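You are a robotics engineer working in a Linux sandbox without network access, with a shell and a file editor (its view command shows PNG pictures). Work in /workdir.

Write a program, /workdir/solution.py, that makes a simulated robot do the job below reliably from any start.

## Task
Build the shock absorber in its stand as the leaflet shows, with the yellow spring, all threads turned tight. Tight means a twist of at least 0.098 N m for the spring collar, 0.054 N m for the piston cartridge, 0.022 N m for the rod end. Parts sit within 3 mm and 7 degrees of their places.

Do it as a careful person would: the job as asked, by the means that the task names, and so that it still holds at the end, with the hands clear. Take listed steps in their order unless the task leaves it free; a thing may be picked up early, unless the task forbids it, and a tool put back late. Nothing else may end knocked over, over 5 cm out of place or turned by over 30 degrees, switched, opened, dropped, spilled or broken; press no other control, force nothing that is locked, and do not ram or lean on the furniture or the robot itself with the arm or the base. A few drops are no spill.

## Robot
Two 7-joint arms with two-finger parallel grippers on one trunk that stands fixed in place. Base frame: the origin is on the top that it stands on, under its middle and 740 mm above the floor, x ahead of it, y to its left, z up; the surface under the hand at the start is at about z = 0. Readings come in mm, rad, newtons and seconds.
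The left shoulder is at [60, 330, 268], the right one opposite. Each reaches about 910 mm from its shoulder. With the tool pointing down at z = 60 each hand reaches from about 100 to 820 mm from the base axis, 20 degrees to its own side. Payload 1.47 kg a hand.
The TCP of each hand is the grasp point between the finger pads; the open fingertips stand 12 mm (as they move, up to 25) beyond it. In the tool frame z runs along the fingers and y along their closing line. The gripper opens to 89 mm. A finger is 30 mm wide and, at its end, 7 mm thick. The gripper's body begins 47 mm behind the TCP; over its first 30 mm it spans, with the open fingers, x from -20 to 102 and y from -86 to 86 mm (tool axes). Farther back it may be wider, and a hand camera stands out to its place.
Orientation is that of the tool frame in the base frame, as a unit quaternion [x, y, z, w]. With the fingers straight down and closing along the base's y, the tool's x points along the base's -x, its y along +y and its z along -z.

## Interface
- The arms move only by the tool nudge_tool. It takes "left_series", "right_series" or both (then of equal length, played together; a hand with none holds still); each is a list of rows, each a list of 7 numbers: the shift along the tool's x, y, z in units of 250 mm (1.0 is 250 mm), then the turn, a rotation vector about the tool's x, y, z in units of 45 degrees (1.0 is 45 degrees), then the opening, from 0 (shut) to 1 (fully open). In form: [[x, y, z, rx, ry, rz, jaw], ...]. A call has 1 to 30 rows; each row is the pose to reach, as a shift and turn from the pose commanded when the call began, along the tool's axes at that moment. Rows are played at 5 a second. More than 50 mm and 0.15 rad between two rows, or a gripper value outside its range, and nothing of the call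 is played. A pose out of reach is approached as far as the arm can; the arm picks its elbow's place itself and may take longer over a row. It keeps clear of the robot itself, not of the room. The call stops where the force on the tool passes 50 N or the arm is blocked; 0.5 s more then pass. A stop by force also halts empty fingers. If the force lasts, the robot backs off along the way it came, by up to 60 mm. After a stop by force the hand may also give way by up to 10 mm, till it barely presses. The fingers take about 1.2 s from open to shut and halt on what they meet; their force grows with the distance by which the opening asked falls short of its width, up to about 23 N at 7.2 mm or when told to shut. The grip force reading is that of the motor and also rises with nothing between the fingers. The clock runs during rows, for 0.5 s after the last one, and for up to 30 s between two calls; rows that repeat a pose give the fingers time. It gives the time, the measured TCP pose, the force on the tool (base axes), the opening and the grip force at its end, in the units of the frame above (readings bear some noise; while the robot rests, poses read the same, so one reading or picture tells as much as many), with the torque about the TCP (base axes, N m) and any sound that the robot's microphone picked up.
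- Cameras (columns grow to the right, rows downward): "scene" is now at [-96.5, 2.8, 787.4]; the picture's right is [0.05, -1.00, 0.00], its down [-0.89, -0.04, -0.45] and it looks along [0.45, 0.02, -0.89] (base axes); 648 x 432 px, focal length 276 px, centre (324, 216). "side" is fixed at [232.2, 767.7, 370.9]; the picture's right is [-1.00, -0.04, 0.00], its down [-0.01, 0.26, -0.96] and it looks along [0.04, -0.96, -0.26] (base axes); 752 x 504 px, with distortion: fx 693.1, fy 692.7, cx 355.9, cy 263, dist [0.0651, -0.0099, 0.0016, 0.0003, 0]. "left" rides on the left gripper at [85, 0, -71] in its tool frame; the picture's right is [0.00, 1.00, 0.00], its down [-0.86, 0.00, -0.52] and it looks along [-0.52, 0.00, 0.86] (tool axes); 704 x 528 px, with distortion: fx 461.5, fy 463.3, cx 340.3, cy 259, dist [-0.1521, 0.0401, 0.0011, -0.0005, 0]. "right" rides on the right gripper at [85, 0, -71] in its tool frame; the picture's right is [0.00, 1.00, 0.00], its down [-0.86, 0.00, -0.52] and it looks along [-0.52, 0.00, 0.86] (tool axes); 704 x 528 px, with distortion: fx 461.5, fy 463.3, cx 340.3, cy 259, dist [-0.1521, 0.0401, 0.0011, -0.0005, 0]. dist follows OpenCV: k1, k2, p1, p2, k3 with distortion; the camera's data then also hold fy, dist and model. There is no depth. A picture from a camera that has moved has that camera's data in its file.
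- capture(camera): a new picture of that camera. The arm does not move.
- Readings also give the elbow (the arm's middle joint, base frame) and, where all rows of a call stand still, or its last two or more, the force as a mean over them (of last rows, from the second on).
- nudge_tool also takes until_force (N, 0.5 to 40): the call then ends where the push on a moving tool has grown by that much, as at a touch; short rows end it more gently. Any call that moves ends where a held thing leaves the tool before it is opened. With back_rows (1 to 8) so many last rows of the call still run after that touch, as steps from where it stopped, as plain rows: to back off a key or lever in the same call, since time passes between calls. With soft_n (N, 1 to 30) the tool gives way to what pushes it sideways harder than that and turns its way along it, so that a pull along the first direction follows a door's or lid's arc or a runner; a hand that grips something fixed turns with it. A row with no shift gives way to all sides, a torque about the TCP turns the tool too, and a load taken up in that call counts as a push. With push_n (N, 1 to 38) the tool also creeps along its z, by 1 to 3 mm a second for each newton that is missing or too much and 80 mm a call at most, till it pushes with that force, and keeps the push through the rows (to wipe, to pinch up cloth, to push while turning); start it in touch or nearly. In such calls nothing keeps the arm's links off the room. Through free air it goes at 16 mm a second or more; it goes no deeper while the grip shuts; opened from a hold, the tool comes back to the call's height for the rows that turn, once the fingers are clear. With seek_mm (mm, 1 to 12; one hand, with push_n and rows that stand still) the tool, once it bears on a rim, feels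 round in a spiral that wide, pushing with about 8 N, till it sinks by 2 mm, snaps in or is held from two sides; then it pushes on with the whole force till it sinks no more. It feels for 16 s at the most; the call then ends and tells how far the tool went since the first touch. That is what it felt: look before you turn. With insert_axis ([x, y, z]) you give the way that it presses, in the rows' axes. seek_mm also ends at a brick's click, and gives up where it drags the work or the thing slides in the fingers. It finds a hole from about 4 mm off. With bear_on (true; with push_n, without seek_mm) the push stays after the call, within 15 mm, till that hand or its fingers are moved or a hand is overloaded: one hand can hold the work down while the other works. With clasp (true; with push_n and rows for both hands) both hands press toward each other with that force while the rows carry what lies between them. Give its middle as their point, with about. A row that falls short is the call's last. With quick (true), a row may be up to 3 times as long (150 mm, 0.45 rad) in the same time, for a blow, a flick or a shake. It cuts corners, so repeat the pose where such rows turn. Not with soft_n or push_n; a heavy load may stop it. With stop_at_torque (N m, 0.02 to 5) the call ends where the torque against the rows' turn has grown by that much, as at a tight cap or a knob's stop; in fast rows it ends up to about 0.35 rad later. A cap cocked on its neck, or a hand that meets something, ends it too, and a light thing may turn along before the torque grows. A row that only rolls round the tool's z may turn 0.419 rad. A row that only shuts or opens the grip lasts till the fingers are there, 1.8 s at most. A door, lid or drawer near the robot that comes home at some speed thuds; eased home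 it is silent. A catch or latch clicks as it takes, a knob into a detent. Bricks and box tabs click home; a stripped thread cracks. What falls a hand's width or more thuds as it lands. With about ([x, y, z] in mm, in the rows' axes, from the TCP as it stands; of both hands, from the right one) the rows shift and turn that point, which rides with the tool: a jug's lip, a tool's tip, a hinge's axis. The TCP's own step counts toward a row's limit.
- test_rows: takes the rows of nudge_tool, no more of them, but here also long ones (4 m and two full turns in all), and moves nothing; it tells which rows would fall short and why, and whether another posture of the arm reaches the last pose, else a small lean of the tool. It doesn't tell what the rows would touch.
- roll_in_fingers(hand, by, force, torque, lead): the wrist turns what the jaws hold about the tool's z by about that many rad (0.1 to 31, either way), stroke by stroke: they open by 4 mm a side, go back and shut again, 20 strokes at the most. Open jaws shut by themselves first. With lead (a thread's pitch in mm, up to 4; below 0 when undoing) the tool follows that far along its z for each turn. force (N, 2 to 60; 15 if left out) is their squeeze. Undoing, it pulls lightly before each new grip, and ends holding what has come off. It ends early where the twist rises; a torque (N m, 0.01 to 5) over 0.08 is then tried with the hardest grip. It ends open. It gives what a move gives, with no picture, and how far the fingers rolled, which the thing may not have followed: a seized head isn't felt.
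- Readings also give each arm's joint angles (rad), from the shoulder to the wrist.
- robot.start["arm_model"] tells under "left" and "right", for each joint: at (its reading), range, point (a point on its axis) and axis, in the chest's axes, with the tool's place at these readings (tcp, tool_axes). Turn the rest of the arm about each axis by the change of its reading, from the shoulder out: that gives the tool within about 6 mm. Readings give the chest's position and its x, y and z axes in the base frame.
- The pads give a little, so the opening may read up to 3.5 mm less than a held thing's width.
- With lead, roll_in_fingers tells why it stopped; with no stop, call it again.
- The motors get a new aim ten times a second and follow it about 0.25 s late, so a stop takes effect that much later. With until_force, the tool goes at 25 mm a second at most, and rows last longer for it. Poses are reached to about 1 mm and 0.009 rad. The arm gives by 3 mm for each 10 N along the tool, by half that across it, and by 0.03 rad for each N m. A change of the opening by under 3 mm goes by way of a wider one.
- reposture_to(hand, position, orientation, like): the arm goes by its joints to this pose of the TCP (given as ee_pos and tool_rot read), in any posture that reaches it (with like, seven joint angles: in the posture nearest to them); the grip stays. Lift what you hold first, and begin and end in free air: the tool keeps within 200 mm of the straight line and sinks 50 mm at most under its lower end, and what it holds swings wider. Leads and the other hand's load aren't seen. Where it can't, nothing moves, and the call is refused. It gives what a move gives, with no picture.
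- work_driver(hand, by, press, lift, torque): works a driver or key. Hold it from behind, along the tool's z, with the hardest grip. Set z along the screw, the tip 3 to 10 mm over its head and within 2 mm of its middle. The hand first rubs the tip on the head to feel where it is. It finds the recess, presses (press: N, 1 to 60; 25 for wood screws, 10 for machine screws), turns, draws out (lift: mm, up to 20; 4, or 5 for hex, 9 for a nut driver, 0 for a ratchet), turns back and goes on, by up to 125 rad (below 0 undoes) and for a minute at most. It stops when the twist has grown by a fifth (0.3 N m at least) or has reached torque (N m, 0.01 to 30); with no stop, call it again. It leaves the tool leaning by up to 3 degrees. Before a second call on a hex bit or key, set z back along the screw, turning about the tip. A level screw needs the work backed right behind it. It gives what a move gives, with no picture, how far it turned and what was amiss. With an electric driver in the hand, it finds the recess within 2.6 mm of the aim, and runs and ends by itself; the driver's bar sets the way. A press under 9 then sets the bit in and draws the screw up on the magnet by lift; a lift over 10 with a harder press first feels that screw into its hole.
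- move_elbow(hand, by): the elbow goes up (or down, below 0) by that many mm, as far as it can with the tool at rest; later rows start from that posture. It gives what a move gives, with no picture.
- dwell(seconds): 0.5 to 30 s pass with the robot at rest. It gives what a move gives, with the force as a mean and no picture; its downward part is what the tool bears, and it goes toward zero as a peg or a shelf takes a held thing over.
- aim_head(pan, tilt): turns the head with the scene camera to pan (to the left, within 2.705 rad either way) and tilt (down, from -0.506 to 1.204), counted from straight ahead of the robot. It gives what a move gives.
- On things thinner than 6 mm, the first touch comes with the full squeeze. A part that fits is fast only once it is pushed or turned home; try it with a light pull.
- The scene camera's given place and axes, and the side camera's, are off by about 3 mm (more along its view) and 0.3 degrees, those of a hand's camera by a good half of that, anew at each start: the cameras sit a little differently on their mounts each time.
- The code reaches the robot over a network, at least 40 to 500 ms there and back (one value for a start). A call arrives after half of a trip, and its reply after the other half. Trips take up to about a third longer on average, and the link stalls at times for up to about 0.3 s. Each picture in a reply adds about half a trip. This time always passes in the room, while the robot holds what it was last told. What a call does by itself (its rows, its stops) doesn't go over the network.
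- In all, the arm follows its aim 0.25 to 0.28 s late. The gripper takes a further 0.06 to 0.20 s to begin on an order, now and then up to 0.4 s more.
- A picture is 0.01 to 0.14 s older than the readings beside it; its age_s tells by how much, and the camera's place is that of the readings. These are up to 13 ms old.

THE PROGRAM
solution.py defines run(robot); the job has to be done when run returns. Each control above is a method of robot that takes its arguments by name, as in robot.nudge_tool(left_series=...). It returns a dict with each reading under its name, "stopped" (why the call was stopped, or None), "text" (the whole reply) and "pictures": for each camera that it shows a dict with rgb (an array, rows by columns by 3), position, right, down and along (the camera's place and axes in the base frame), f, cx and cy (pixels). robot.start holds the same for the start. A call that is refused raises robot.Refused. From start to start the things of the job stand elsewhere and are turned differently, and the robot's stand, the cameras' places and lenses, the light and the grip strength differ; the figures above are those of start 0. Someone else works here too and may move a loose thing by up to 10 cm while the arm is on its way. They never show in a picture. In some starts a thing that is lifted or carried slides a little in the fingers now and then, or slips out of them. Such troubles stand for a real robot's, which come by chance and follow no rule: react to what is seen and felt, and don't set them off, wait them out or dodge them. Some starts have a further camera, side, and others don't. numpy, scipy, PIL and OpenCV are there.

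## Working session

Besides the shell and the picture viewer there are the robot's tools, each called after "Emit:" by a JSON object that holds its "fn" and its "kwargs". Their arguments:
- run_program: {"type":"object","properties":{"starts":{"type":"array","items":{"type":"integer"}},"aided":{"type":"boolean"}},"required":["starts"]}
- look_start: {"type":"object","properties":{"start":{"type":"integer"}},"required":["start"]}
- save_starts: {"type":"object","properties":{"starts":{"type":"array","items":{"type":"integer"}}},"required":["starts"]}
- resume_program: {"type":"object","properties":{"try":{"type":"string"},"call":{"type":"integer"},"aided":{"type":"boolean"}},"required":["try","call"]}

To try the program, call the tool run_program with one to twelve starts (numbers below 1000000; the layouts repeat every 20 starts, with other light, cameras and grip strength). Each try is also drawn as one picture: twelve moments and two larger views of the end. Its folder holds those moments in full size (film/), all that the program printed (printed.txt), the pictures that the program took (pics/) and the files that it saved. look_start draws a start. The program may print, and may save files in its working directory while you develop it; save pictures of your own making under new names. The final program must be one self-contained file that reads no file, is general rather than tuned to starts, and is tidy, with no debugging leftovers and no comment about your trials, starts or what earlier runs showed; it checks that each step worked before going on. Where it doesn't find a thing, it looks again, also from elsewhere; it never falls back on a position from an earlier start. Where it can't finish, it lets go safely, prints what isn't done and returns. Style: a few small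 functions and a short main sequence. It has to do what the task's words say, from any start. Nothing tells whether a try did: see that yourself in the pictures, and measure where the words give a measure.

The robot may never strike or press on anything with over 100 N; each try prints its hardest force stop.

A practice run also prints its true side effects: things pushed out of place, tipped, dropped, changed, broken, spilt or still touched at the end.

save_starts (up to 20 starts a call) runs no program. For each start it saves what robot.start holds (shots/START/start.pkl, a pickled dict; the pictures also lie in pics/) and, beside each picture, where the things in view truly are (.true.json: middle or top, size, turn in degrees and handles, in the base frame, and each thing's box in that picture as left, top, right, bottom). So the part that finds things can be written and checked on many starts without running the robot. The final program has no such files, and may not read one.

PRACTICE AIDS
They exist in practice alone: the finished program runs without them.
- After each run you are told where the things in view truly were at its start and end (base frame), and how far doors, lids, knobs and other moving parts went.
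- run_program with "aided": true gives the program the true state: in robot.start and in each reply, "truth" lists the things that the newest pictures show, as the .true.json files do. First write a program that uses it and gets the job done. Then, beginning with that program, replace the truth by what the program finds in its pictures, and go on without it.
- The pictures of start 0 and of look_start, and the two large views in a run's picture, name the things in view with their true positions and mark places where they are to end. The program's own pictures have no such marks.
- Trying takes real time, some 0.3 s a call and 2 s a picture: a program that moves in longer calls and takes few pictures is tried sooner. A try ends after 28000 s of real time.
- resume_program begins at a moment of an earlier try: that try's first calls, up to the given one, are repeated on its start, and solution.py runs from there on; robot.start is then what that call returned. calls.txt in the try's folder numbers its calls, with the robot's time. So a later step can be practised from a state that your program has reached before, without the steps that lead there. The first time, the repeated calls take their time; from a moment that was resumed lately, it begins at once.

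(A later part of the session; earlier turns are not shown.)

Emit:
{"fn": "resume_program", "kwargs": {"try": "033_start99", "call": 531}}

```text
start 99: the program ran to its end; ended at 1474 s after 13 calls; force stops 0; side effects: none; picture: runs/036_start99/film.png
truly, at the start (base frame, mm): shock body middle [274.0, 26.0, 47.0], turned -90.0 degrees; bump stop middle [191.0, 138.0, 5.0], turned 32.0 degrees; yellow spring middle [149.0, -160.0, 39.0], turned 15.0 degrees; spring cup middle [173.0, -258.0, 6.0], turned 33.0 degrees; spring collar middle [136.0, -45.0, 4.0], turned 136.0 degrees; piston cartridge middle [400.0, -260.0, 43.0], turned -155.0 degrees; rod end middle [439.0, -254.0, 13.0], turned -142.0 degrees; shock leaflet middle [581.0, -123.0, 133.0], turned -96.0 degrees; shock board middle [319.0, -84.0, 12.0], turned -90.0 degrees; shock stand middle [289.0, -84.0, 21.0], turned -90.0 degrees; green spring middle [359.0, -269.0, 48.0], turned -90.0 degrees
truly, at the end (base frame, mm): shock body middle [289.0, -84.0, 51.0], turned -96.0 degrees; bump stop middle [289.0, -82.0, 106.0], turned 142.0 degrees; yellow spring middle [290.0, -83.0, 86.0], turned -162.0 degrees; spring cup middle [289.0, -82.0, 127.0], turned -104.0 degrees; spring collar middle [289.0, -84.0, 43.0], turned -60.0 degrees; piston cartridge middle [289.0, -83.0, 107.0], turned 46.0 degrees; rod end middle [289.0, -82.0, 145.0], turned 135.0 degrees; green spring middle [359.0, -269.0, 48.0], turned -90.0 degrees
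start [ -0.15   0.57 137.2 ] [-0.6  0.6  0.6] [ 0.08 -0.01  0.  ] 14.7
pressed [  1.95   1.39 136.4 ] [-0.8  1.   1.4] [ 0.01  0.01 -0.02] 14.7
dwell [  1.95   1.49 136.4 ] [-0.5  0.1  0.3] [ 0.01 -0.01  0.  ] 14.7
["['fingers rolled: 21.118', 'strokes: 7']\n", "['fingers rolled: 16.057', 'strokes: 6']\n", "['fingers rolled: 5.428', 'strokes: 4', 'stopped: the twist at the wrist rose to the torque asked for']\n", "['fingers rolled: 0.035', 'strokes: 2', 'stopped: the twist at the wrist rose to the torque asked for']\n"]
```

```bash
cd /workdir && ./build.sh && wc solution.py && grep -nE 'DEV|state\(|true\(|brief\(|open\(' solution.py; cat build.sh
```

```text
1656 solution.py
 1656 10165 80419 solution.py
#!/bin/bash
# build.sh [experiment.py]: without argument the final program
cd /workdir
if [ -z "$1" ]; then cat src/*.py | grep -v '# DEV$' > solution.py; else cat src/*.py dev/state.py dev/harness.py "$1" > solution.py; fi
python -m py_compile solution.py && wc -l solution.py
```

```bash
cd /workdir && cp solution.py /tmp/final_candidate_3.py && md5sum solution.py && ps aux --sort=-rss | head -5
```

```text
312afdad7a5505ef9840ece8884ede87  solution.py
USER       PID %CPU %MEM    VSZ   RSS TTY      STAT START   TIME COMMAND
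root         1  0.4  0.3  67972 14628 ?        S<Ll Dec22   4:56 /process_api --firecracker-init --addr 0.0.0.0:2024 --max-ws-buffer-size 32768 --block-local-connections --log-vsock-port 5002 --control-vsock-port 5001 --listen-vsock-port 2024 --tcp-readiness-only --auth-required
agent    18139  0.0  0.1   7112  4192 ?        R    12:36   0:00 ps aux --sort=-rss
agent      446  0.0  0.0   6044  3556 ?        Ss   Dec22   0:01 bash /dev/fd/3
```

Emit:
{"fn": "run_program", "kwargs": {"starts": [159,144,145,140,141,142,146,148]}}

```text
start 159: the program ran to its end; ended at 1215 s after 497 calls; force stops 0; side effects: none; picture: runs/037_start159/film.png
truly, at the start (base frame, mm): shock body middle [274.0, 26.0, 47.0], turned -90.0 degrees; bump stop middle [191.0, 138.0, 5.0], turned 32.0 degrees; yellow spring middle [149.0, -160.0, 39.0], turned 15.0 degrees; spring cup middle [173.0, -258.0, 6.0], turned 33.0 degrees; spring collar middle [136.0, -45.0, 4.0], turned 136.0 degrees; piston cartridge middle [400.0, -260.0, 43.0], turned -155.0 degrees; rod end middle [439.0, -254.0, 13.0], turned -142.0 degrees; shock leaflet middle [581.0, -123.0, 133.0], turned -96.0 degrees; green spring middle [359.0, -269.0, 48.0], turned -90.0 degrees; shock stand middle [289.0, -84.0, 21.0], turned -90.0 degrees; shock board middle [319.0, -84.0, 12.0], turned -90.0 degrees
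truly, at the end (base frame, mm): shock body middle [289.0, -85.0, 51.0], turned 88.0 degrees; bump stop middle [290.0, -85.0, 106.0], turned 138.0 degrees; yellow spring middle [290.0, -85.0, 86.0], turned -173.0 degrees; spring cup middle [290.0, -85.0, 127.0], turned -59.0 degrees; spring collar middle [289.0, -85.0, 43.0], turned -33.0 degrees; piston cartridge middle [289.0, -85.0, 107.0], turned 178.0 degrees; rod end middle [289.0, -85.0, 145.0], turned -87.0 degrees; green spring middle [359.0, -269.0, 48.0], turned -90.0 degrees
The shock absorber is built.

start 144: the program ran to its end; ended at 1888 s after 764 calls; force stops 0; side effects: none; picture: runs/037_start144/film.png
truly, at the start (base frame, mm): shock body middle [274.0, -24.0, 47.0], turned -90.0 degrees; bump stop middle [320.0, -353.0, 14.0], turned 92.0 degrees; yellow spring middle [405.0, 64.0, 48.0], turned 10.0 degrees; spring cup middle [163.0, -186.0, 6.0], turned 153.0 degrees; spring collar middle [376.0, -41.0, 13.0], turned 177.0 degrees; piston cartridge middle [286.0, -64.0, 43.0], turned -165.0 degrees; rod end middle [319.0, 121.0, 5.0], turned -12.0 degrees; green spring middle [359.0, -319.0, 48.0], turned -90.0 degrees; shock leaflet middle [593.0, -204.0, 133.0], turned -78.0 degrees; shock stand middle [289.0, -134.0, 21.0], turned -90.0 degrees; shock board middle [319.0, -134.0, 12.0], turned -90.0 degrees
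truly, at the end (base frame, mm): shock body middle [289.0, -135.0, 51.0], turned 88.0 degrees; bump stop middle [289.0, -135.0, 106.0], turned 47.0 degrees; yellow spring middle [289.0, -134.0, 86.0], turned 146.0 degrees; spring cup middle [289.0, -135.0, 127.0], turned 18.0 degrees; spring collar middle [289.0, -135.0, 43.0], turned 55.0 degrees; piston cartridge middle [289.0, -135.0, 107.0], turned 114.0 degrees; rod end middle [289.0, -135.0, 145.0], turned 91.0 degrees; green spring middle [359.0, -319.0, 48.0], turned -90.0 degrees; folded blue t-shirt middle [313.0, 615.0, 31.0], turned -89.0 degrees; shock leaflet middle [593.0, -204.0, 133.0], turned -78.0 degrees
Trying again: the bump stop slipped out of the fingers.
Trying again: the yellow spring slipped out of the fingers.
Trying again: no way to hand the rod end over.
The shock absorber is built.

start 145: the program ran to its end; ended at 1313 s after 519 calls; force stops 0; side effects: none; picture: runs/037_start145/film.png
truly, at the start (base frame, mm): shock body middle [224.0, -24.0, 47.0], turned -90.0 degrees; bump stop middle [145.0, 34.0, 5.0], turned -56.0 degrees; yellow spring middle [117.0, -217.0, 39.0], turned -15.0 degrees; spring cup middle [359.0, -190.0, 15.0], turned 34.0 degrees; spring collar middle [215.0, -294.0, 13.0], turned -112.0 degrees; piston cartridge middle [394.0, -78.0, 34.0], turned -155.0 degrees; rod end middle [146.0, 97.0, 13.0], turned 154.0 degrees; shock leaflet middle [547.0, -59.0, 133.0], turned -94.0 degrees; shock stand middle [239.0, -134.0, 21.0], turned -90.0 degrees; shock board middle [269.0, -134.0, 12.0], turned -90.0 degrees; green spring middle [309.0, -319.0, 48.0], turned -90.0 degrees
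truly, at the end (base frame, mm): shock body middle [239.0, -134.0, 51.0], turned -91.0 degrees; bump stop middle [239.0, -134.0, 106.0], turned 118.0 degrees; yellow spring middle [239.0, -134.0, 86.0], turned 92.0 degrees; spring cup middle [239.0, -134.0, 127.0], turned -166.0 degrees; spring collar middle [239.0, -134.0, 43.0], turned 39.0 degrees; piston cartridge middle [239.0, -135.0, 107.0], turned 118.0 degrees; rod end middle [239.0, -135.0, 145.0], turned 92.0 degrees; green spring middle [309.0, -319.0, 48.0], turned -90.0 degrees; folded blue t-shirt middle [263.0, 615.0, 31.0], turned -89.0 degrees
The shock absorber is built.

start 140: the program ran to its end; ended at 1532 s after 635 calls; force stops 0; side effects: none; picture: runs/037_start140/film.png
truly, at the start (base frame, mm): shock body middle [274.0, 26.0, 47.0], turned -90.0 degrees; bump stop middle [395.0, -274.0, 14.0], turned -87.0 degrees; yellow spring middle [438.0, 120.0, 39.0], turned 171.0 degrees; spring cup middle [427.0, -175.0, 10.0], turned 104.0 degrees; spring collar middle [186.0, -177.0, 4.0], turned 116.0 degrees; piston cartridge middle [401.0, -235.0, 43.0], turned 123.0 degrees; rod end middle [391.0, 168.0, 13.0], turned 89.0 degrees; green spring middle [359.0, -269.0, 48.0], turned -90.0 degrees; shock stand middle [289.0, -84.0, 21.0], turned -90.0 degrees; shock board middle [319.0, -84.0, 12.0], turned -90.0 degrees; shock leaflet middle [607.0, -146.0, 133.0], turned -94.0 degrees
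truly, at the end (base frame, mm): shock body middle [289.0, -83.0, 51.0], turned -92.0 degrees; bump stop middle [289.0, -83.0, 106.0], turned 73.0 degrees; yellow spring middle [289.0, -83.0, 86.0], turned 118.0 degrees; spring cup middle [289.0, -83.0, 127.0], turned 122.0 degrees; spring collar middle [289.0, -83.0, 43.0], turned -95.0 degrees; piston cartridge middle [289.0, -83.0, 107.0], turned 147.0 degrees; rod end middle [289.0, -83.0, 145.0], turned 91.0 degrees; green spring middle [359.0, -269.0, 48.0], turned -90.0 degrees
Trying again: the bump stop slipped out of the fingers.
Trying again: the spring cup slipped out of the fingers.
The shock absorber is built.

start 141: the program ran to its end; ended at 1332 s after 570 calls; force stops 0; side effects: none; picture: runs/037_start141/film.png
truly, at the start (base frame, mm): shock body middle [274.0, -24.0, 47.0], turned -90.0 degrees; bump stop middle [398.0, 45.0, 14.0], turned -127.0 degrees; yellow spring middle [176.0, -85.0, 13.0], turned 91.0 degrees; spring cup middle [214.0, -153.0, 12.0], turned -122.0 degrees; spring collar middle [398.0, 97.0, 13.0], turned -65.0 degrees; piston cartridge middle [341.0, -247.0, 43.0], turned 37.0 degrees; rod end middle [386.0, -280.0, 22.0], turned 77.0 degrees; green spring middle [359.0, -319.0, 48.0], turned -90.0 degrees; shock stand middle [289.0, -134.0, 21.0], turned -90.0 degrees; shock leaflet middle [596.0, -160.0, 133.0], turned -86.0 degrees; shock board middle [319.0, -134.0, 12.0], turned -90.0 degrees
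truly, at the end (base frame, mm): shock body middle [289.0, -134.0, 51.0], turned 87.0 degrees; bump stop middle [289.0, -135.0, 106.0], turned 88.0 degrees; yellow spring middle [290.0, -135.0, 86.0], turned 29.0 degrees; spring cup middle [289.0, -135.0, 127.0], turned -157.0 degrees; spring collar middle [289.0, -134.0, 43.0], turned 173.0 degrees; piston cartridge middle [289.0, -135.0, 107.0], turned 121.0 degrees; rod end middle [289.0, -135.0, 145.0], turned -90.0 degrees; green spring middle [359.0, -319.0, 48.0], turned -90.0 degrees; folded blue t-shirt middle [314.0, 615.0, 31.0], turned -89.0 degrees
The shock absorber is built.

start 142: the program ran to its end; ended at 1262 s after 545 calls; force stops 0; side effects: none; picture: runs/037_start142/film.png
truly, at the start (base frame, mm): shock body middle [274.0, -24.0, 47.0], turned -90.0 degrees; bump stop middle [335.0, -205.0, 14.0], turned 163.0 degrees; yellow spring middle [202.0, -162.0, 39.0], turned -71.0 degrees; spring cup middle [184.0, -248.0, 6.0], turned 21.0 degrees; spring collar middle [403.0, 92.0, 13.0], turned -129.0 degrees; piston cartridge middle [244.0, 74.0, 43.0], turned 19.0 degrees; rod end middle [229.0, -75.0, 22.0], turned 4.0 degrees; green spring middle [359.0, -319.0, 48.0], turned -90.0 degrees; shock leaflet middle [596.0, -119.0, 133.0], turned -99.0 degrees; shock board middle [319.0, -134.0, 12.0], turned -90.0 degrees; shock stand middle [289.0, -134.0, 21.0], turned -90.0 degrees
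truly, at the end (base frame, mm): shock body middle [289.0, -134.0, 51.0], turned 87.0 degrees; bump stop middle [289.0, -135.0, 106.0], turned 65.0 degrees; yellow spring middle [290.0, -134.0, 86.0], turned 75.0 degrees; spring cup middle [289.0, -135.0, 127.0], turned -177.0 degrees; spring collar middle [289.0, -134.0, 43.0], turned 141.0 degrees; piston cartridge middle [289.0, -135.0, 107.0], turned 26.0 degrees; rod end middle [289.0, -135.0, 145.0], turned 88.0 degrees; green spring middle [359.0, -319.0, 48.0], turned -90.0 degrees; folded blue t-shirt middle [314.0, 615.0, 31.0], turned -89.0 degrees
The shock absorber is built.

start 146: the program ran to its end; ended at 1249 s after 543 calls; force stops 0; side effects: none; picture: runs/037_start146/film.png
truly, at the start (base frame, mm): shock body middle [274.0, 76.0, 47.0], turned -90.0 degrees; bump stop middle [408.0, 55.0, 14.0], turned -172.0 degrees; yellow spring middle [440.0, -33.0, 39.0], turned 176.0 degrees; spring cup middle [101.0, -96.0, 6.0], turned 165.0 degrees; spring collar middle [399.0, 153.0, 13.0], turned -121.0 degrees; piston cartridge middle [271.0, 38.0, 43.0], turned -21.0 degrees; rod end middle [237.0, 94.0, 22.0], turned -50.0 degrees; green spring middle [359.0, -219.0, 48.0], turned -90.0 degrees; shock stand middle [289.0, -34.0, 21.0], turned -90.0 degrees; shock board middle [319.0, -34.0, 12.0], turned -90.0 degrees; shock leaflet middle [602.0, -83.0, 133.0], turned -85.0 degrees
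truly, at the end (base frame, mm): shock body middle [289.0, -33.0, 51.0], turned 89.0 degrees; bump stop middle [289.0, -32.0, 106.0], turned 35.0 degrees; yellow spring middle [290.0, -32.0, 86.0], turned 62.0 degrees; spring cup middle [289.0, -32.0, 127.0], turned -78.0 degrees; spring collar middle [289.0, -33.0, 43.0], turned -159.0 degrees; piston cartridge middle [289.0, -32.0, 107.0], turned 54.0 degrees; rod end middle [289.0, -32.0, 145.0], turned -86.0 degrees; green spring middle [359.0, -219.0, 48.0], turned -90.0 degrees
The shock absorber is built.

start 148: the program ran to its end; ended at 1226 s after 534 calls; force stops 0; side effects: none; picture: runs/037_start148/film.png
truly, at the start (base frame, mm): shock body middle [274.0, 176.0, 47.0], turned -90.0 degrees; bump stop middle [434.0, 85.0, 5.0], turned 159.0 degrees; yellow spring middle [169.0, -28.0, 13.0], turned -97.0 degrees; spring cup middle [289.0, -154.0, 15.0], turned -164.0 degrees; spring collar middle [216.0, 86.0, 12.0], turned 31.0 degrees; piston cartridge middle [313.0, -95.0, 43.0], turned -125.0 degrees; rod end middle [339.0, 161.0, 22.0], turned -129.0 degrees; green spring middle [359.0, -119.0, 48.0], turned -90.0 degrees; shock stand middle [289.0, 66.0, 21.0], turned -90.0 degrees; shock board middle [319.0, 66.0, 12.0], turned -90.0 degrees; shock leaflet middle [561.0, 144.0, 133.0], turned -92.0 degrees
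truly, at the end (base frame, mm): shock body middle [289.0, 65.0, 51.0], turned -93.0 degrees; bump stop middle [289.0, 65.0, 106.0], turned 148.0 degrees; yellow spring middle [290.0, 65.0, 86.0], turned 164.0 degrees; spring cup middle [290.0, 65.0, 127.0], turned 30.0 degrees; spring collar middle [289.0, 65.0, 43.0], turned 3.0 degrees; piston cartridge middle [289.0, 65.0, 107.0], turned 141.0 degrees; rod end middle [289.0, 65.0, 145.0], turned 88.0 degrees; green spring middle [359.0, -119.0, 48.0], turned -90.0 degrees; shock leaflet middle [561.0, 144.0, 133.0], turned -92.0 degrees
The shock absorber is built.
```

```bash
cd /workdir && md5sum solution.py
```

```text
312afdad7a5505ef9840ece8884ede87  solution.py
```

View /workdir/runs/037_start144/film.png

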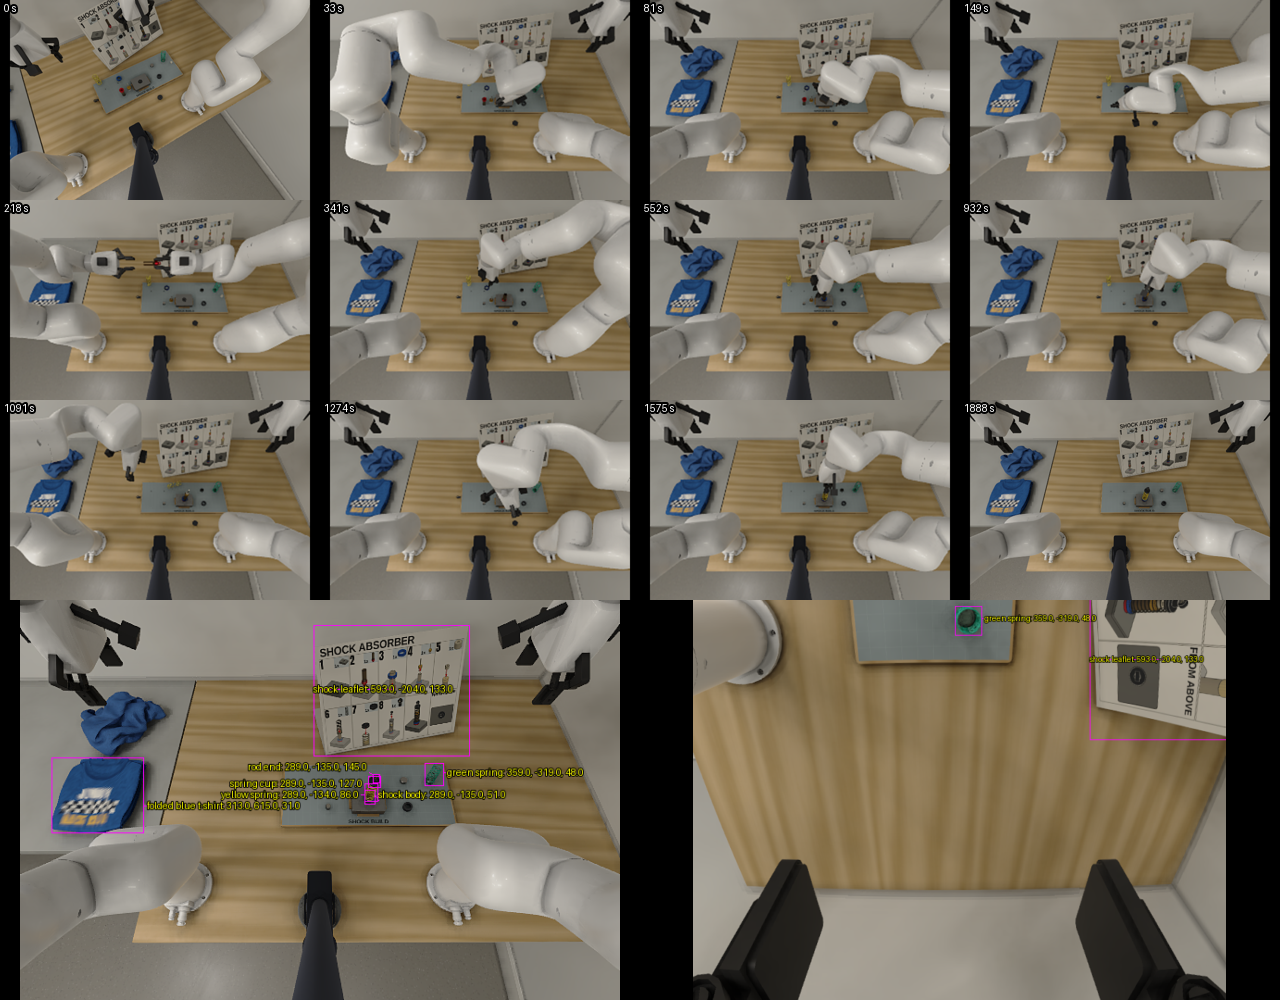

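Emit:
{"fn": "run_program", "kwargs": {"starts": [143,147,149,150,151,152,153,154]}}

```text
start 143: the program ran to its end; ended at 1617 s after 644 calls; force stops 0; side effects: none; picture: runs/038_start143/film.png
truly, at the start (base frame, mm): shock body middle [174.0, 126.0, 47.0], turned -90.0 degrees; bump stop middle [332.0, -49.0, 7.0], turned 93.0 degrees; yellow spring middle [70.0, -67.0, 39.0], turned 137.0 degrees; spring cup middle [135.0, -175.0, 15.0], turned -115.0 degrees; spring collar middle [290.0, 259.0, 12.0], turned 117.0 degrees; piston cartridge middle [127.0, 115.0, 43.0], turned 59.0 degrees; rod end middle [223.0, 272.0, 5.0], turned 172.0 degrees; shock leaflet middle [464.0, -87.0, 133.0], turned -88.0 degrees; shock board middle [219.0, 16.0, 12.0], turned -90.0 degrees; shock stand middle [189.0, 16.0, 21.0], turned -90.0 degrees; green spring middle [259.0, -169.0, 48.0], turned -90.0 degrees
truly, at the end (base frame, mm): shock body middle [189.0, 17.0, 51.0], turned -93.0 degrees; bump stop middle [189.0, 18.0, 106.0], turned 97.0 degrees; yellow spring middle [190.0, 17.0, 86.0], turned -127.0 degrees; spring cup middle [190.0, 18.0, 127.0], turned 15.0 degrees; spring collar middle [189.0, 17.0, 43.0], turned 172.0 degrees; piston cartridge middle [189.0, 17.0, 107.0], turned -63.0 degrees; rod end middle [189.0, 17.0, 145.0], turned -88.0 degrees; green spring middle [259.0, -169.0, 48.0], turned -90.0 degrees
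Trying again: no way to hand the rod end over.
Trying again: turning the rod end ended: the grip shut on nothing.
The shock absorber is built.

start 147: the program ran to its end; ended at 1412 s after 630 calls; force stops 0; side effects: none; picture: runs/038_start147/film.png
truly, at the start (base frame, mm): shock body middle [224.0, 126.0, 47.0], turned -90.0 degrees; bump stop middle [346.0, 129.0, 14.0], turned 30.0 degrees; yellow spring middle [106.0, -60.0, 39.0], turned -26.0 degrees; spring cup middle [144.0, 13.0, 6.0], turned -38.0 degrees; spring collar middle [362.0, 2.0, 13.0], turned -167.0 degrees; piston cartridge middle [309.0, -56.0, 43.0], turned 78.0 degrees; rod end middle [332.0, 180.0, 22.0], turned -56.0 degrees; shock leaflet middle [543.0, 25.0, 133.0], turned -79.0 degrees; green spring middle [309.0, -169.0, 48.0], turned -90.0 degrees; folded blue t-shirt middle [263.0, 765.0, 31.0], turned -89.0 degrees; folded blue t-shirt middle [272.0, 769.0, 10.0], turned -91.0 degrees; shock board middle [269.0, 16.0, 12.0], turned -90.0 degrees; shock stand middle [239.0, 16.0, 21.0], turned -90.0 degrees; blue t-shirt middle [521.0, 784.0, 30.0], its own corners (two of the hem, then the upper outer ends) [[600.0, 698.0, 25.0], [614.0, 744.0, 30.0], [571.0, 907.0, 21.0], [599.0, 770.0, 73.0]], the middle of its top edge [477.0, 840.0, 13.0], 20% lying open
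truly, at the end (base frame, mm): shock body middle [239.0, 16.0, 51.0], turned -92.0 degrees; bump stop middle [239.0, 15.0, 106.0], turned -134.0 degrees; yellow spring middle [240.0, 15.0, 86.0], turned -147.0 degrees; spring cup middle [239.0, 15.0, 127.0], turned -28.0 degrees; spring collar middle [239.0, 16.0, 43.0], turned 1.0 degrees; piston cartridge middle [239.0, 15.0, 107.0], turned -103.0 degrees; rod end middle [239.0, 15.0, 145.0], turned 92.0 degrees; green spring middle [309.0, -169.0, 48.0], turned -90.0 degrees
Trying again: the yellow spring slipped out of the fingers.
The shock absorber is built.

start 149: the program ran to its end; ended at 1303 s after 562 calls; force stops 0; side effects: none; picture: runs/038_start149/film.png
truly, at the start (base frame, mm): shock body middle [274.0, -24.0, 47.0], turned -90.0 degrees; bump stop middle [448.0, -19.0, 5.0], turned 0.0 degrees; yellow spring middle [278.0, 67.0, 48.0], turned -87.0 degrees; spring cup middle [208.0, -14.0, 8.0], turned -30.0 degrees; spring collar middle [356.0, 113.0, 10.0], turned -37.0 degrees; piston cartridge middle [326.0, 18.0, 43.0], turned 72.0 degrees; rod end middle [212.0, 92.0, 13.0], turned 66.0 degrees; shock stand middle [289.0, -134.0, 21.0], turned -90.0 degrees; shock leaflet middle [607.0, -81.0, 133.0], turned -100.0 degrees; shock board middle [319.0, -134.0, 12.0], turned -90.0 degrees; green spring middle [359.0, -319.0, 48.0], turned -90.0 degrees
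truly, at the end (base frame, mm): shock body middle [289.0, -135.0, 51.0], turned -91.0 degrees; bump stop middle [289.0, -135.0, 106.0], turned 176.0 degrees; yellow spring middle [289.0, -134.0, 86.0], turned 40.0 degrees; spring cup middle [289.0, -135.0, 127.0], turned 132.0 degrees; spring collar middle [289.0, -134.0, 43.0], turned 31.0 degrees; piston cartridge middle [289.0, -135.0, 107.0], turned -22.0 degrees; rod end middle [289.0, -135.0, 145.0], turned -89.0 degrees; green spring middle [359.0, -319.0, 48.0], turned -90.0 degrees; folded blue t-shirt middle [314.0, 615.0, 31.0], turned -89.0 degrees
The shock absorber is built.

start 150: the program ran to its end; ended at 1422 s after 643 calls; force stops 0; side effects: none; picture: runs/038_start150/film.png
truly, at the start (base frame, mm): shock body middle [274.0, 76.0, 47.0], turned -90.0 degrees; bump stop middle [404.0, -160.0, 14.0], turned -126.0 degrees; yellow spring middle [471.0, 13.0, 13.0], turned -92.0 degrees; spring cup middle [427.0, -84.0, 10.0], turned 56.0 degrees; spring collar middle [183.0, 142.0, 4.0], turned 2.0 degrees; piston cartridge middle [357.0, -260.0, 43.0], turned -129.0 degrees; rod end middle [436.0, 97.0, 5.0], turned 78.0 degrees; shock stand middle [289.0, -34.0, 21.0], turned -90.0 degrees; green spring middle [359.0, -219.0, 48.0], turned -90.0 degrees; shock leaflet middle [603.0, -79.0, 133.0], turned -103.0 degrees; shock board middle [319.0, -34.0, 12.0], turned -90.0 degrees
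truly, at the end (base frame, mm): shock body middle [289.0, -33.0, 51.0], turned 87.0 degrees; bump stop middle [289.0, -33.0, 106.0], turned 29.0 degrees; yellow spring middle [290.0, -34.0, 86.0], turned -24.0 degrees; spring cup middle [289.0, -33.0, 127.0], turned 62.0 degrees; spring collar middle [289.0, -33.0, 43.0], turned -121.0 degrees; piston cartridge middle [289.0, -33.0, 107.0], turned -172.0 degrees; rod end middle [289.0, -33.0, 145.0], turned -91.0 degrees; green spring middle [359.0, -219.0, 48.0], turned -90.0 degrees
Trying again: the shock body slipped out of the fingers.
Trying again: no way to hand the rod end over.
The shock absorber is built.

start 151: the program ran to its end; ended at 1723 s after 776 calls; force stops 0; side effects: none; picture: runs/038_start151/film.png
truly, at the start (base frame, mm): shock body middle [224.0, 26.0, 47.0], turned -90.0 degrees; bump stop middle [181.0, 73.0, 14.0], turned -13.0 degrees; yellow spring middle [114.0, -107.0, 13.0], turned -95.0 degrees; spring cup middle [364.0, -151.0, 15.0], turned -86.0 degrees; spring collar middle [68.0, -73.0, 4.0], turned -52.0 degrees; piston cartridge middle [124.0, -264.0, 34.0], turned -41.0 degrees; rod end middle [370.0, 164.0, 13.0], turned 58.0 degrees; shock leaflet middle [532.0, -96.0, 133.0], turned -95.0 degrees; green spring middle [309.0, -269.0, 48.0], turned -90.0 degrees; shock board middle [269.0, -84.0, 12.0], turned -90.0 degrees; shock stand middle [239.0, -84.0, 21.0], turned -90.0 degrees
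truly, at the end (base frame, mm): shock body middle [239.0, -83.0, 51.0], turned -92.0 degrees; bump stop middle [239.0, -83.0, 106.0], turned -166.0 degrees; yellow spring middle [239.0, -84.0, 86.0], turned -44.0 degrees; spring cup middle [239.0, -83.0, 127.0], turned 164.0 degrees; spring collar middle [239.0, -83.0, 43.0], turned -170.0 degrees; piston cartridge middle [239.0, -83.0, 107.0], turned 104.0 degrees; rod end middle [239.0, -82.0, 145.0], turned -90.0 degrees; green spring middle [309.0, -269.0, 48.0], turned -90.0 degrees
Trying again: the hand met something on its way to the piston cartridge.
Trying again: the hand met something on its way to the piston cartridge.
Trying again: the hand met something on its way to the piston cartridge.
The shock absorber is built.

start 152: the program ran to its end; ended at 1413 s after 570 calls; force stops 0; side effects: none; picture: runs/038_start152/film.png
truly, at the start (base frame, mm): shock body middle [174.0, 26.0, 47.0], turned -90.0 degrees; bump stop middle [125.0, 97.0, 14.0], turned 7.0 degrees; yellow spring middle [363.0, -120.0, 36.0], turned -81.0 degrees; spring cup middle [123.0, 26.0, 15.0], turned 54.0 degrees; spring collar middle [125.0, -38.0, 13.0], turned -167.0 degrees; piston cartridge middle [192.0, -301.0, 43.0], turned 66.0 degrees; rod end middle [176.0, -160.0, 22.0], turned -171.0 degrees; shock leaflet middle [467.0, -168.0, 133.0], turned -92.0 degrees; green spring middle [259.0, -269.0, 48.0], turned -90.0 degrees; shock board middle [219.0, -84.0, 12.0], turned -90.0 degrees; shock stand middle [189.0, -84.0, 21.0], turned -90.0 degrees
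truly, at the end (base frame, mm): shock body middle [189.0, -85.0, 51.0], turned -92.0 degrees; bump stop middle [189.0, -85.0, 106.0], turned -134.0 degrees; yellow spring middle [190.0, -85.0, 86.0], turned -68.0 degrees; spring cup middle [189.0, -85.0, 127.0], turned -129.0 degrees; spring collar middle [189.0, -85.0, 43.0], turned 32.0 degrees; piston cartridge middle [189.0, -85.0, 107.0], turned -10.0 degrees; rod end middle [189.0, -85.0, 145.0], turned 91.0 degrees; green spring middle [259.0, -269.0, 48.0], turned -90.0 degrees; shock leaflet middle [467.0, -168.0, 133.0], turned -92.0 degrees
The shock absorber is built.

start 153: the program ran to its end; ended at 1324 s after 581 calls; force stops 0; side effects: none; picture: runs/038_start153/film.png
truly, at the start (base frame, mm): shock body middle [224.0, 126.0, 47.0], turned -90.0 degrees; bump stop middle [328.0, -111.0, 14.0], turned 147.0 degrees; yellow spring middle [314.0, 189.0, 48.0], turned 50.0 degrees; spring cup middle [212.0, -272.0, 6.0], turned -173.0 degrees; spring collar middle [386.0, -42.0, 4.0], turned -148.0 degrees; piston cartridge middle [326.0, 86.0, 43.0], turned -67.0 degrees; rod end middle [120.0, 123.0, 13.0], turned 157.0 degrees; shock leaflet middle [557.0, 32.0, 133.0], turned -79.0 degrees; green spring middle [309.0, -169.0, 48.0], turned -90.0 degrees; shock board middle [269.0, 16.0, 12.0], turned -90.0 degrees; shock stand middle [239.0, 16.0, 21.0], turned -90.0 degrees
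truly, at the end (base frame, mm): shock body middle [239.0, 17.0, 51.0], turned -92.0 degrees; bump stop middle [239.0, 17.0, 106.0], turned -119.0 degrees; yellow spring middle [240.0, 17.0, 86.0], turned 166.0 degrees; spring cup middle [239.0, 17.0, 127.0], turned 114.0 degrees; spring collar middle [239.0, 17.0, 43.0], turned 157.0 degrees; piston cartridge middle [239.0, 17.0, 107.0], turned 159.0 degrees; rod end middle [239.0, 17.0, 145.0], turned -89.0 degrees; green spring middle [309.0, -169.0, 48.0], turned -90.0 degrees
Trying again: the fingers did not close on the spring collar.
The shock absorber is built.

start 154: the program ran to its end; ended at 1492 s after 659 calls; force stops 0; side effects: none; picture: runs/038_start154/film.png
truly, at the start (base frame, mm): shock body middle [274.0, 76.0, 47.0], turned -90.0 degrees; bump stop middle [390.0, 51.0, 14.0], turned -116.0 degrees; yellow spring middle [433.0, -5.0, 39.0], turned 166.0 degrees; spring cup middle [102.0, -17.0, 6.0], turned -89.0 degrees; spring collar middle [385.0, -19.0, 13.0], turned 78.0 degrees; piston cartridge middle [447.0, 102.0, 34.0], turned 51.0 degrees; rod end middle [200.0, -60.0, 5.0], turned -74.0 degrees; green spring middle [359.0, -219.0, 48.0], turned -90.0 degrees; shock stand middle [289.0, -34.0, 21.0], turned -90.0 degrees; shock leaflet middle [601.0, -104.0, 133.0], turned -84.0 degrees; shock board middle [319.0, -34.0, 12.0], turned -90.0 degrees
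truly, at the end (base frame, mm): shock body middle [289.0, -34.0, 51.0], turned -92.0 degrees; bump stop middle [289.0, -35.0, 106.0], turned 98.0 degrees; yellow spring middle [289.0, -35.0, 86.0], turned -155.0 degrees; spring cup middle [289.0, -35.0, 127.0], turned 142.0 degrees; spring collar middle [289.0, -34.0, 43.0], turned -65.0 degrees; piston cartridge middle [289.0, -35.0, 107.0], turned -180.0 degrees; rod end middle [289.0, -35.0, 145.0], turned -92.0 degrees; green spring middle [359.0, -219.0, 48.0], turned -90.0 degrees
Trying again: no way to hand the rod end over.
The shock absorber is built.
```

```bash
cd /workdir && ls runs/038_start151 && head -c 1500 runs/038_start151/calls.txt; echo; grep -nE 'stop|force|touch' runs/038_start151/calls.txt | head -60 | cut -c1-260
```

```text
calls.txt
film
film.png
pics
printed.txt
solution.py
1 1.2 s reposture_to
2 2.5 s reposture_to
3 4.5 s reposture_to
4 7.0 s reposture_to
5 8.3 s aim_head
6 8.4 s capture
7 11.8 s reposture_to
8 12.9 s nudge_tool
9 13.1 s capture
10 16.2 s reposture_to
11 17.3 s nudge_tool
12 17.5 s capture
13 19.9 s reposture_to
14 21.0 s nudge_tool
15 21.1 s capture
16 23.6 s reposture_to
17 24.6 s nudge_tool
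18 24.8 s capture
19 25.9 s nudge_tool
20 27.8 s reposture_to
21 28.9 s nudge_tool
22 29.0 s capture
23 31.1 s reposture_to
24 32.2 s nudge_tool
25 32.4 s capture
26 35.3 s reposture_to
27 36.3 s nudge_tool
28 36.5 s capture
29 39.9 s reposture_to
30 40.9 s nudge_tool
31 41.1 s capture
32 42.7 s reposture_to
33 43.8 s nudge_tool
34 43.9 s capture
35 47.0 s reposture_to
36 49.6 s reposture_to
37 50.9 s nudge_tool
38 51.0 s capture
39 53.3 s reposture_to
40 54.3 s nudge_tool
41 54.5 s capture
42 57.2 s reposture_to
43 58.3 s nudge_tool
44 58.5 s capture
45 61.1 s reposture_to
46 62.2 s nudge_tool
47 62.3 s capture
48 63.5 s nudge_tool
49 65.7 s reposture_to
50 66.7 s nudge_tool
51 66.9 s capture
52 69.5 s reposture_to
53 70.6 s nudge_tool
54 70.7 s capture
55 74.1 s reposture_to
56 75.2 s nudge_tool
57 75.3 s capture
58 78.5 s reposture_to
59 79.7 s nudge_tool
60 79.8 s capture
61 81.5 s reposture_to
62 82.6 s nudge_tool
63 82.8 s capture
64 84.9 s reposture_to
65 116.7 s nudge_tool
66 119.6 s reposture_to
67 120.7 s nudge_tool
68 120.9 s capture
69 123.2 s reposture_to
70 124.2 s nudge_tool
71 124.4 s capture
72 126.1 s reposture_to
73 129
```

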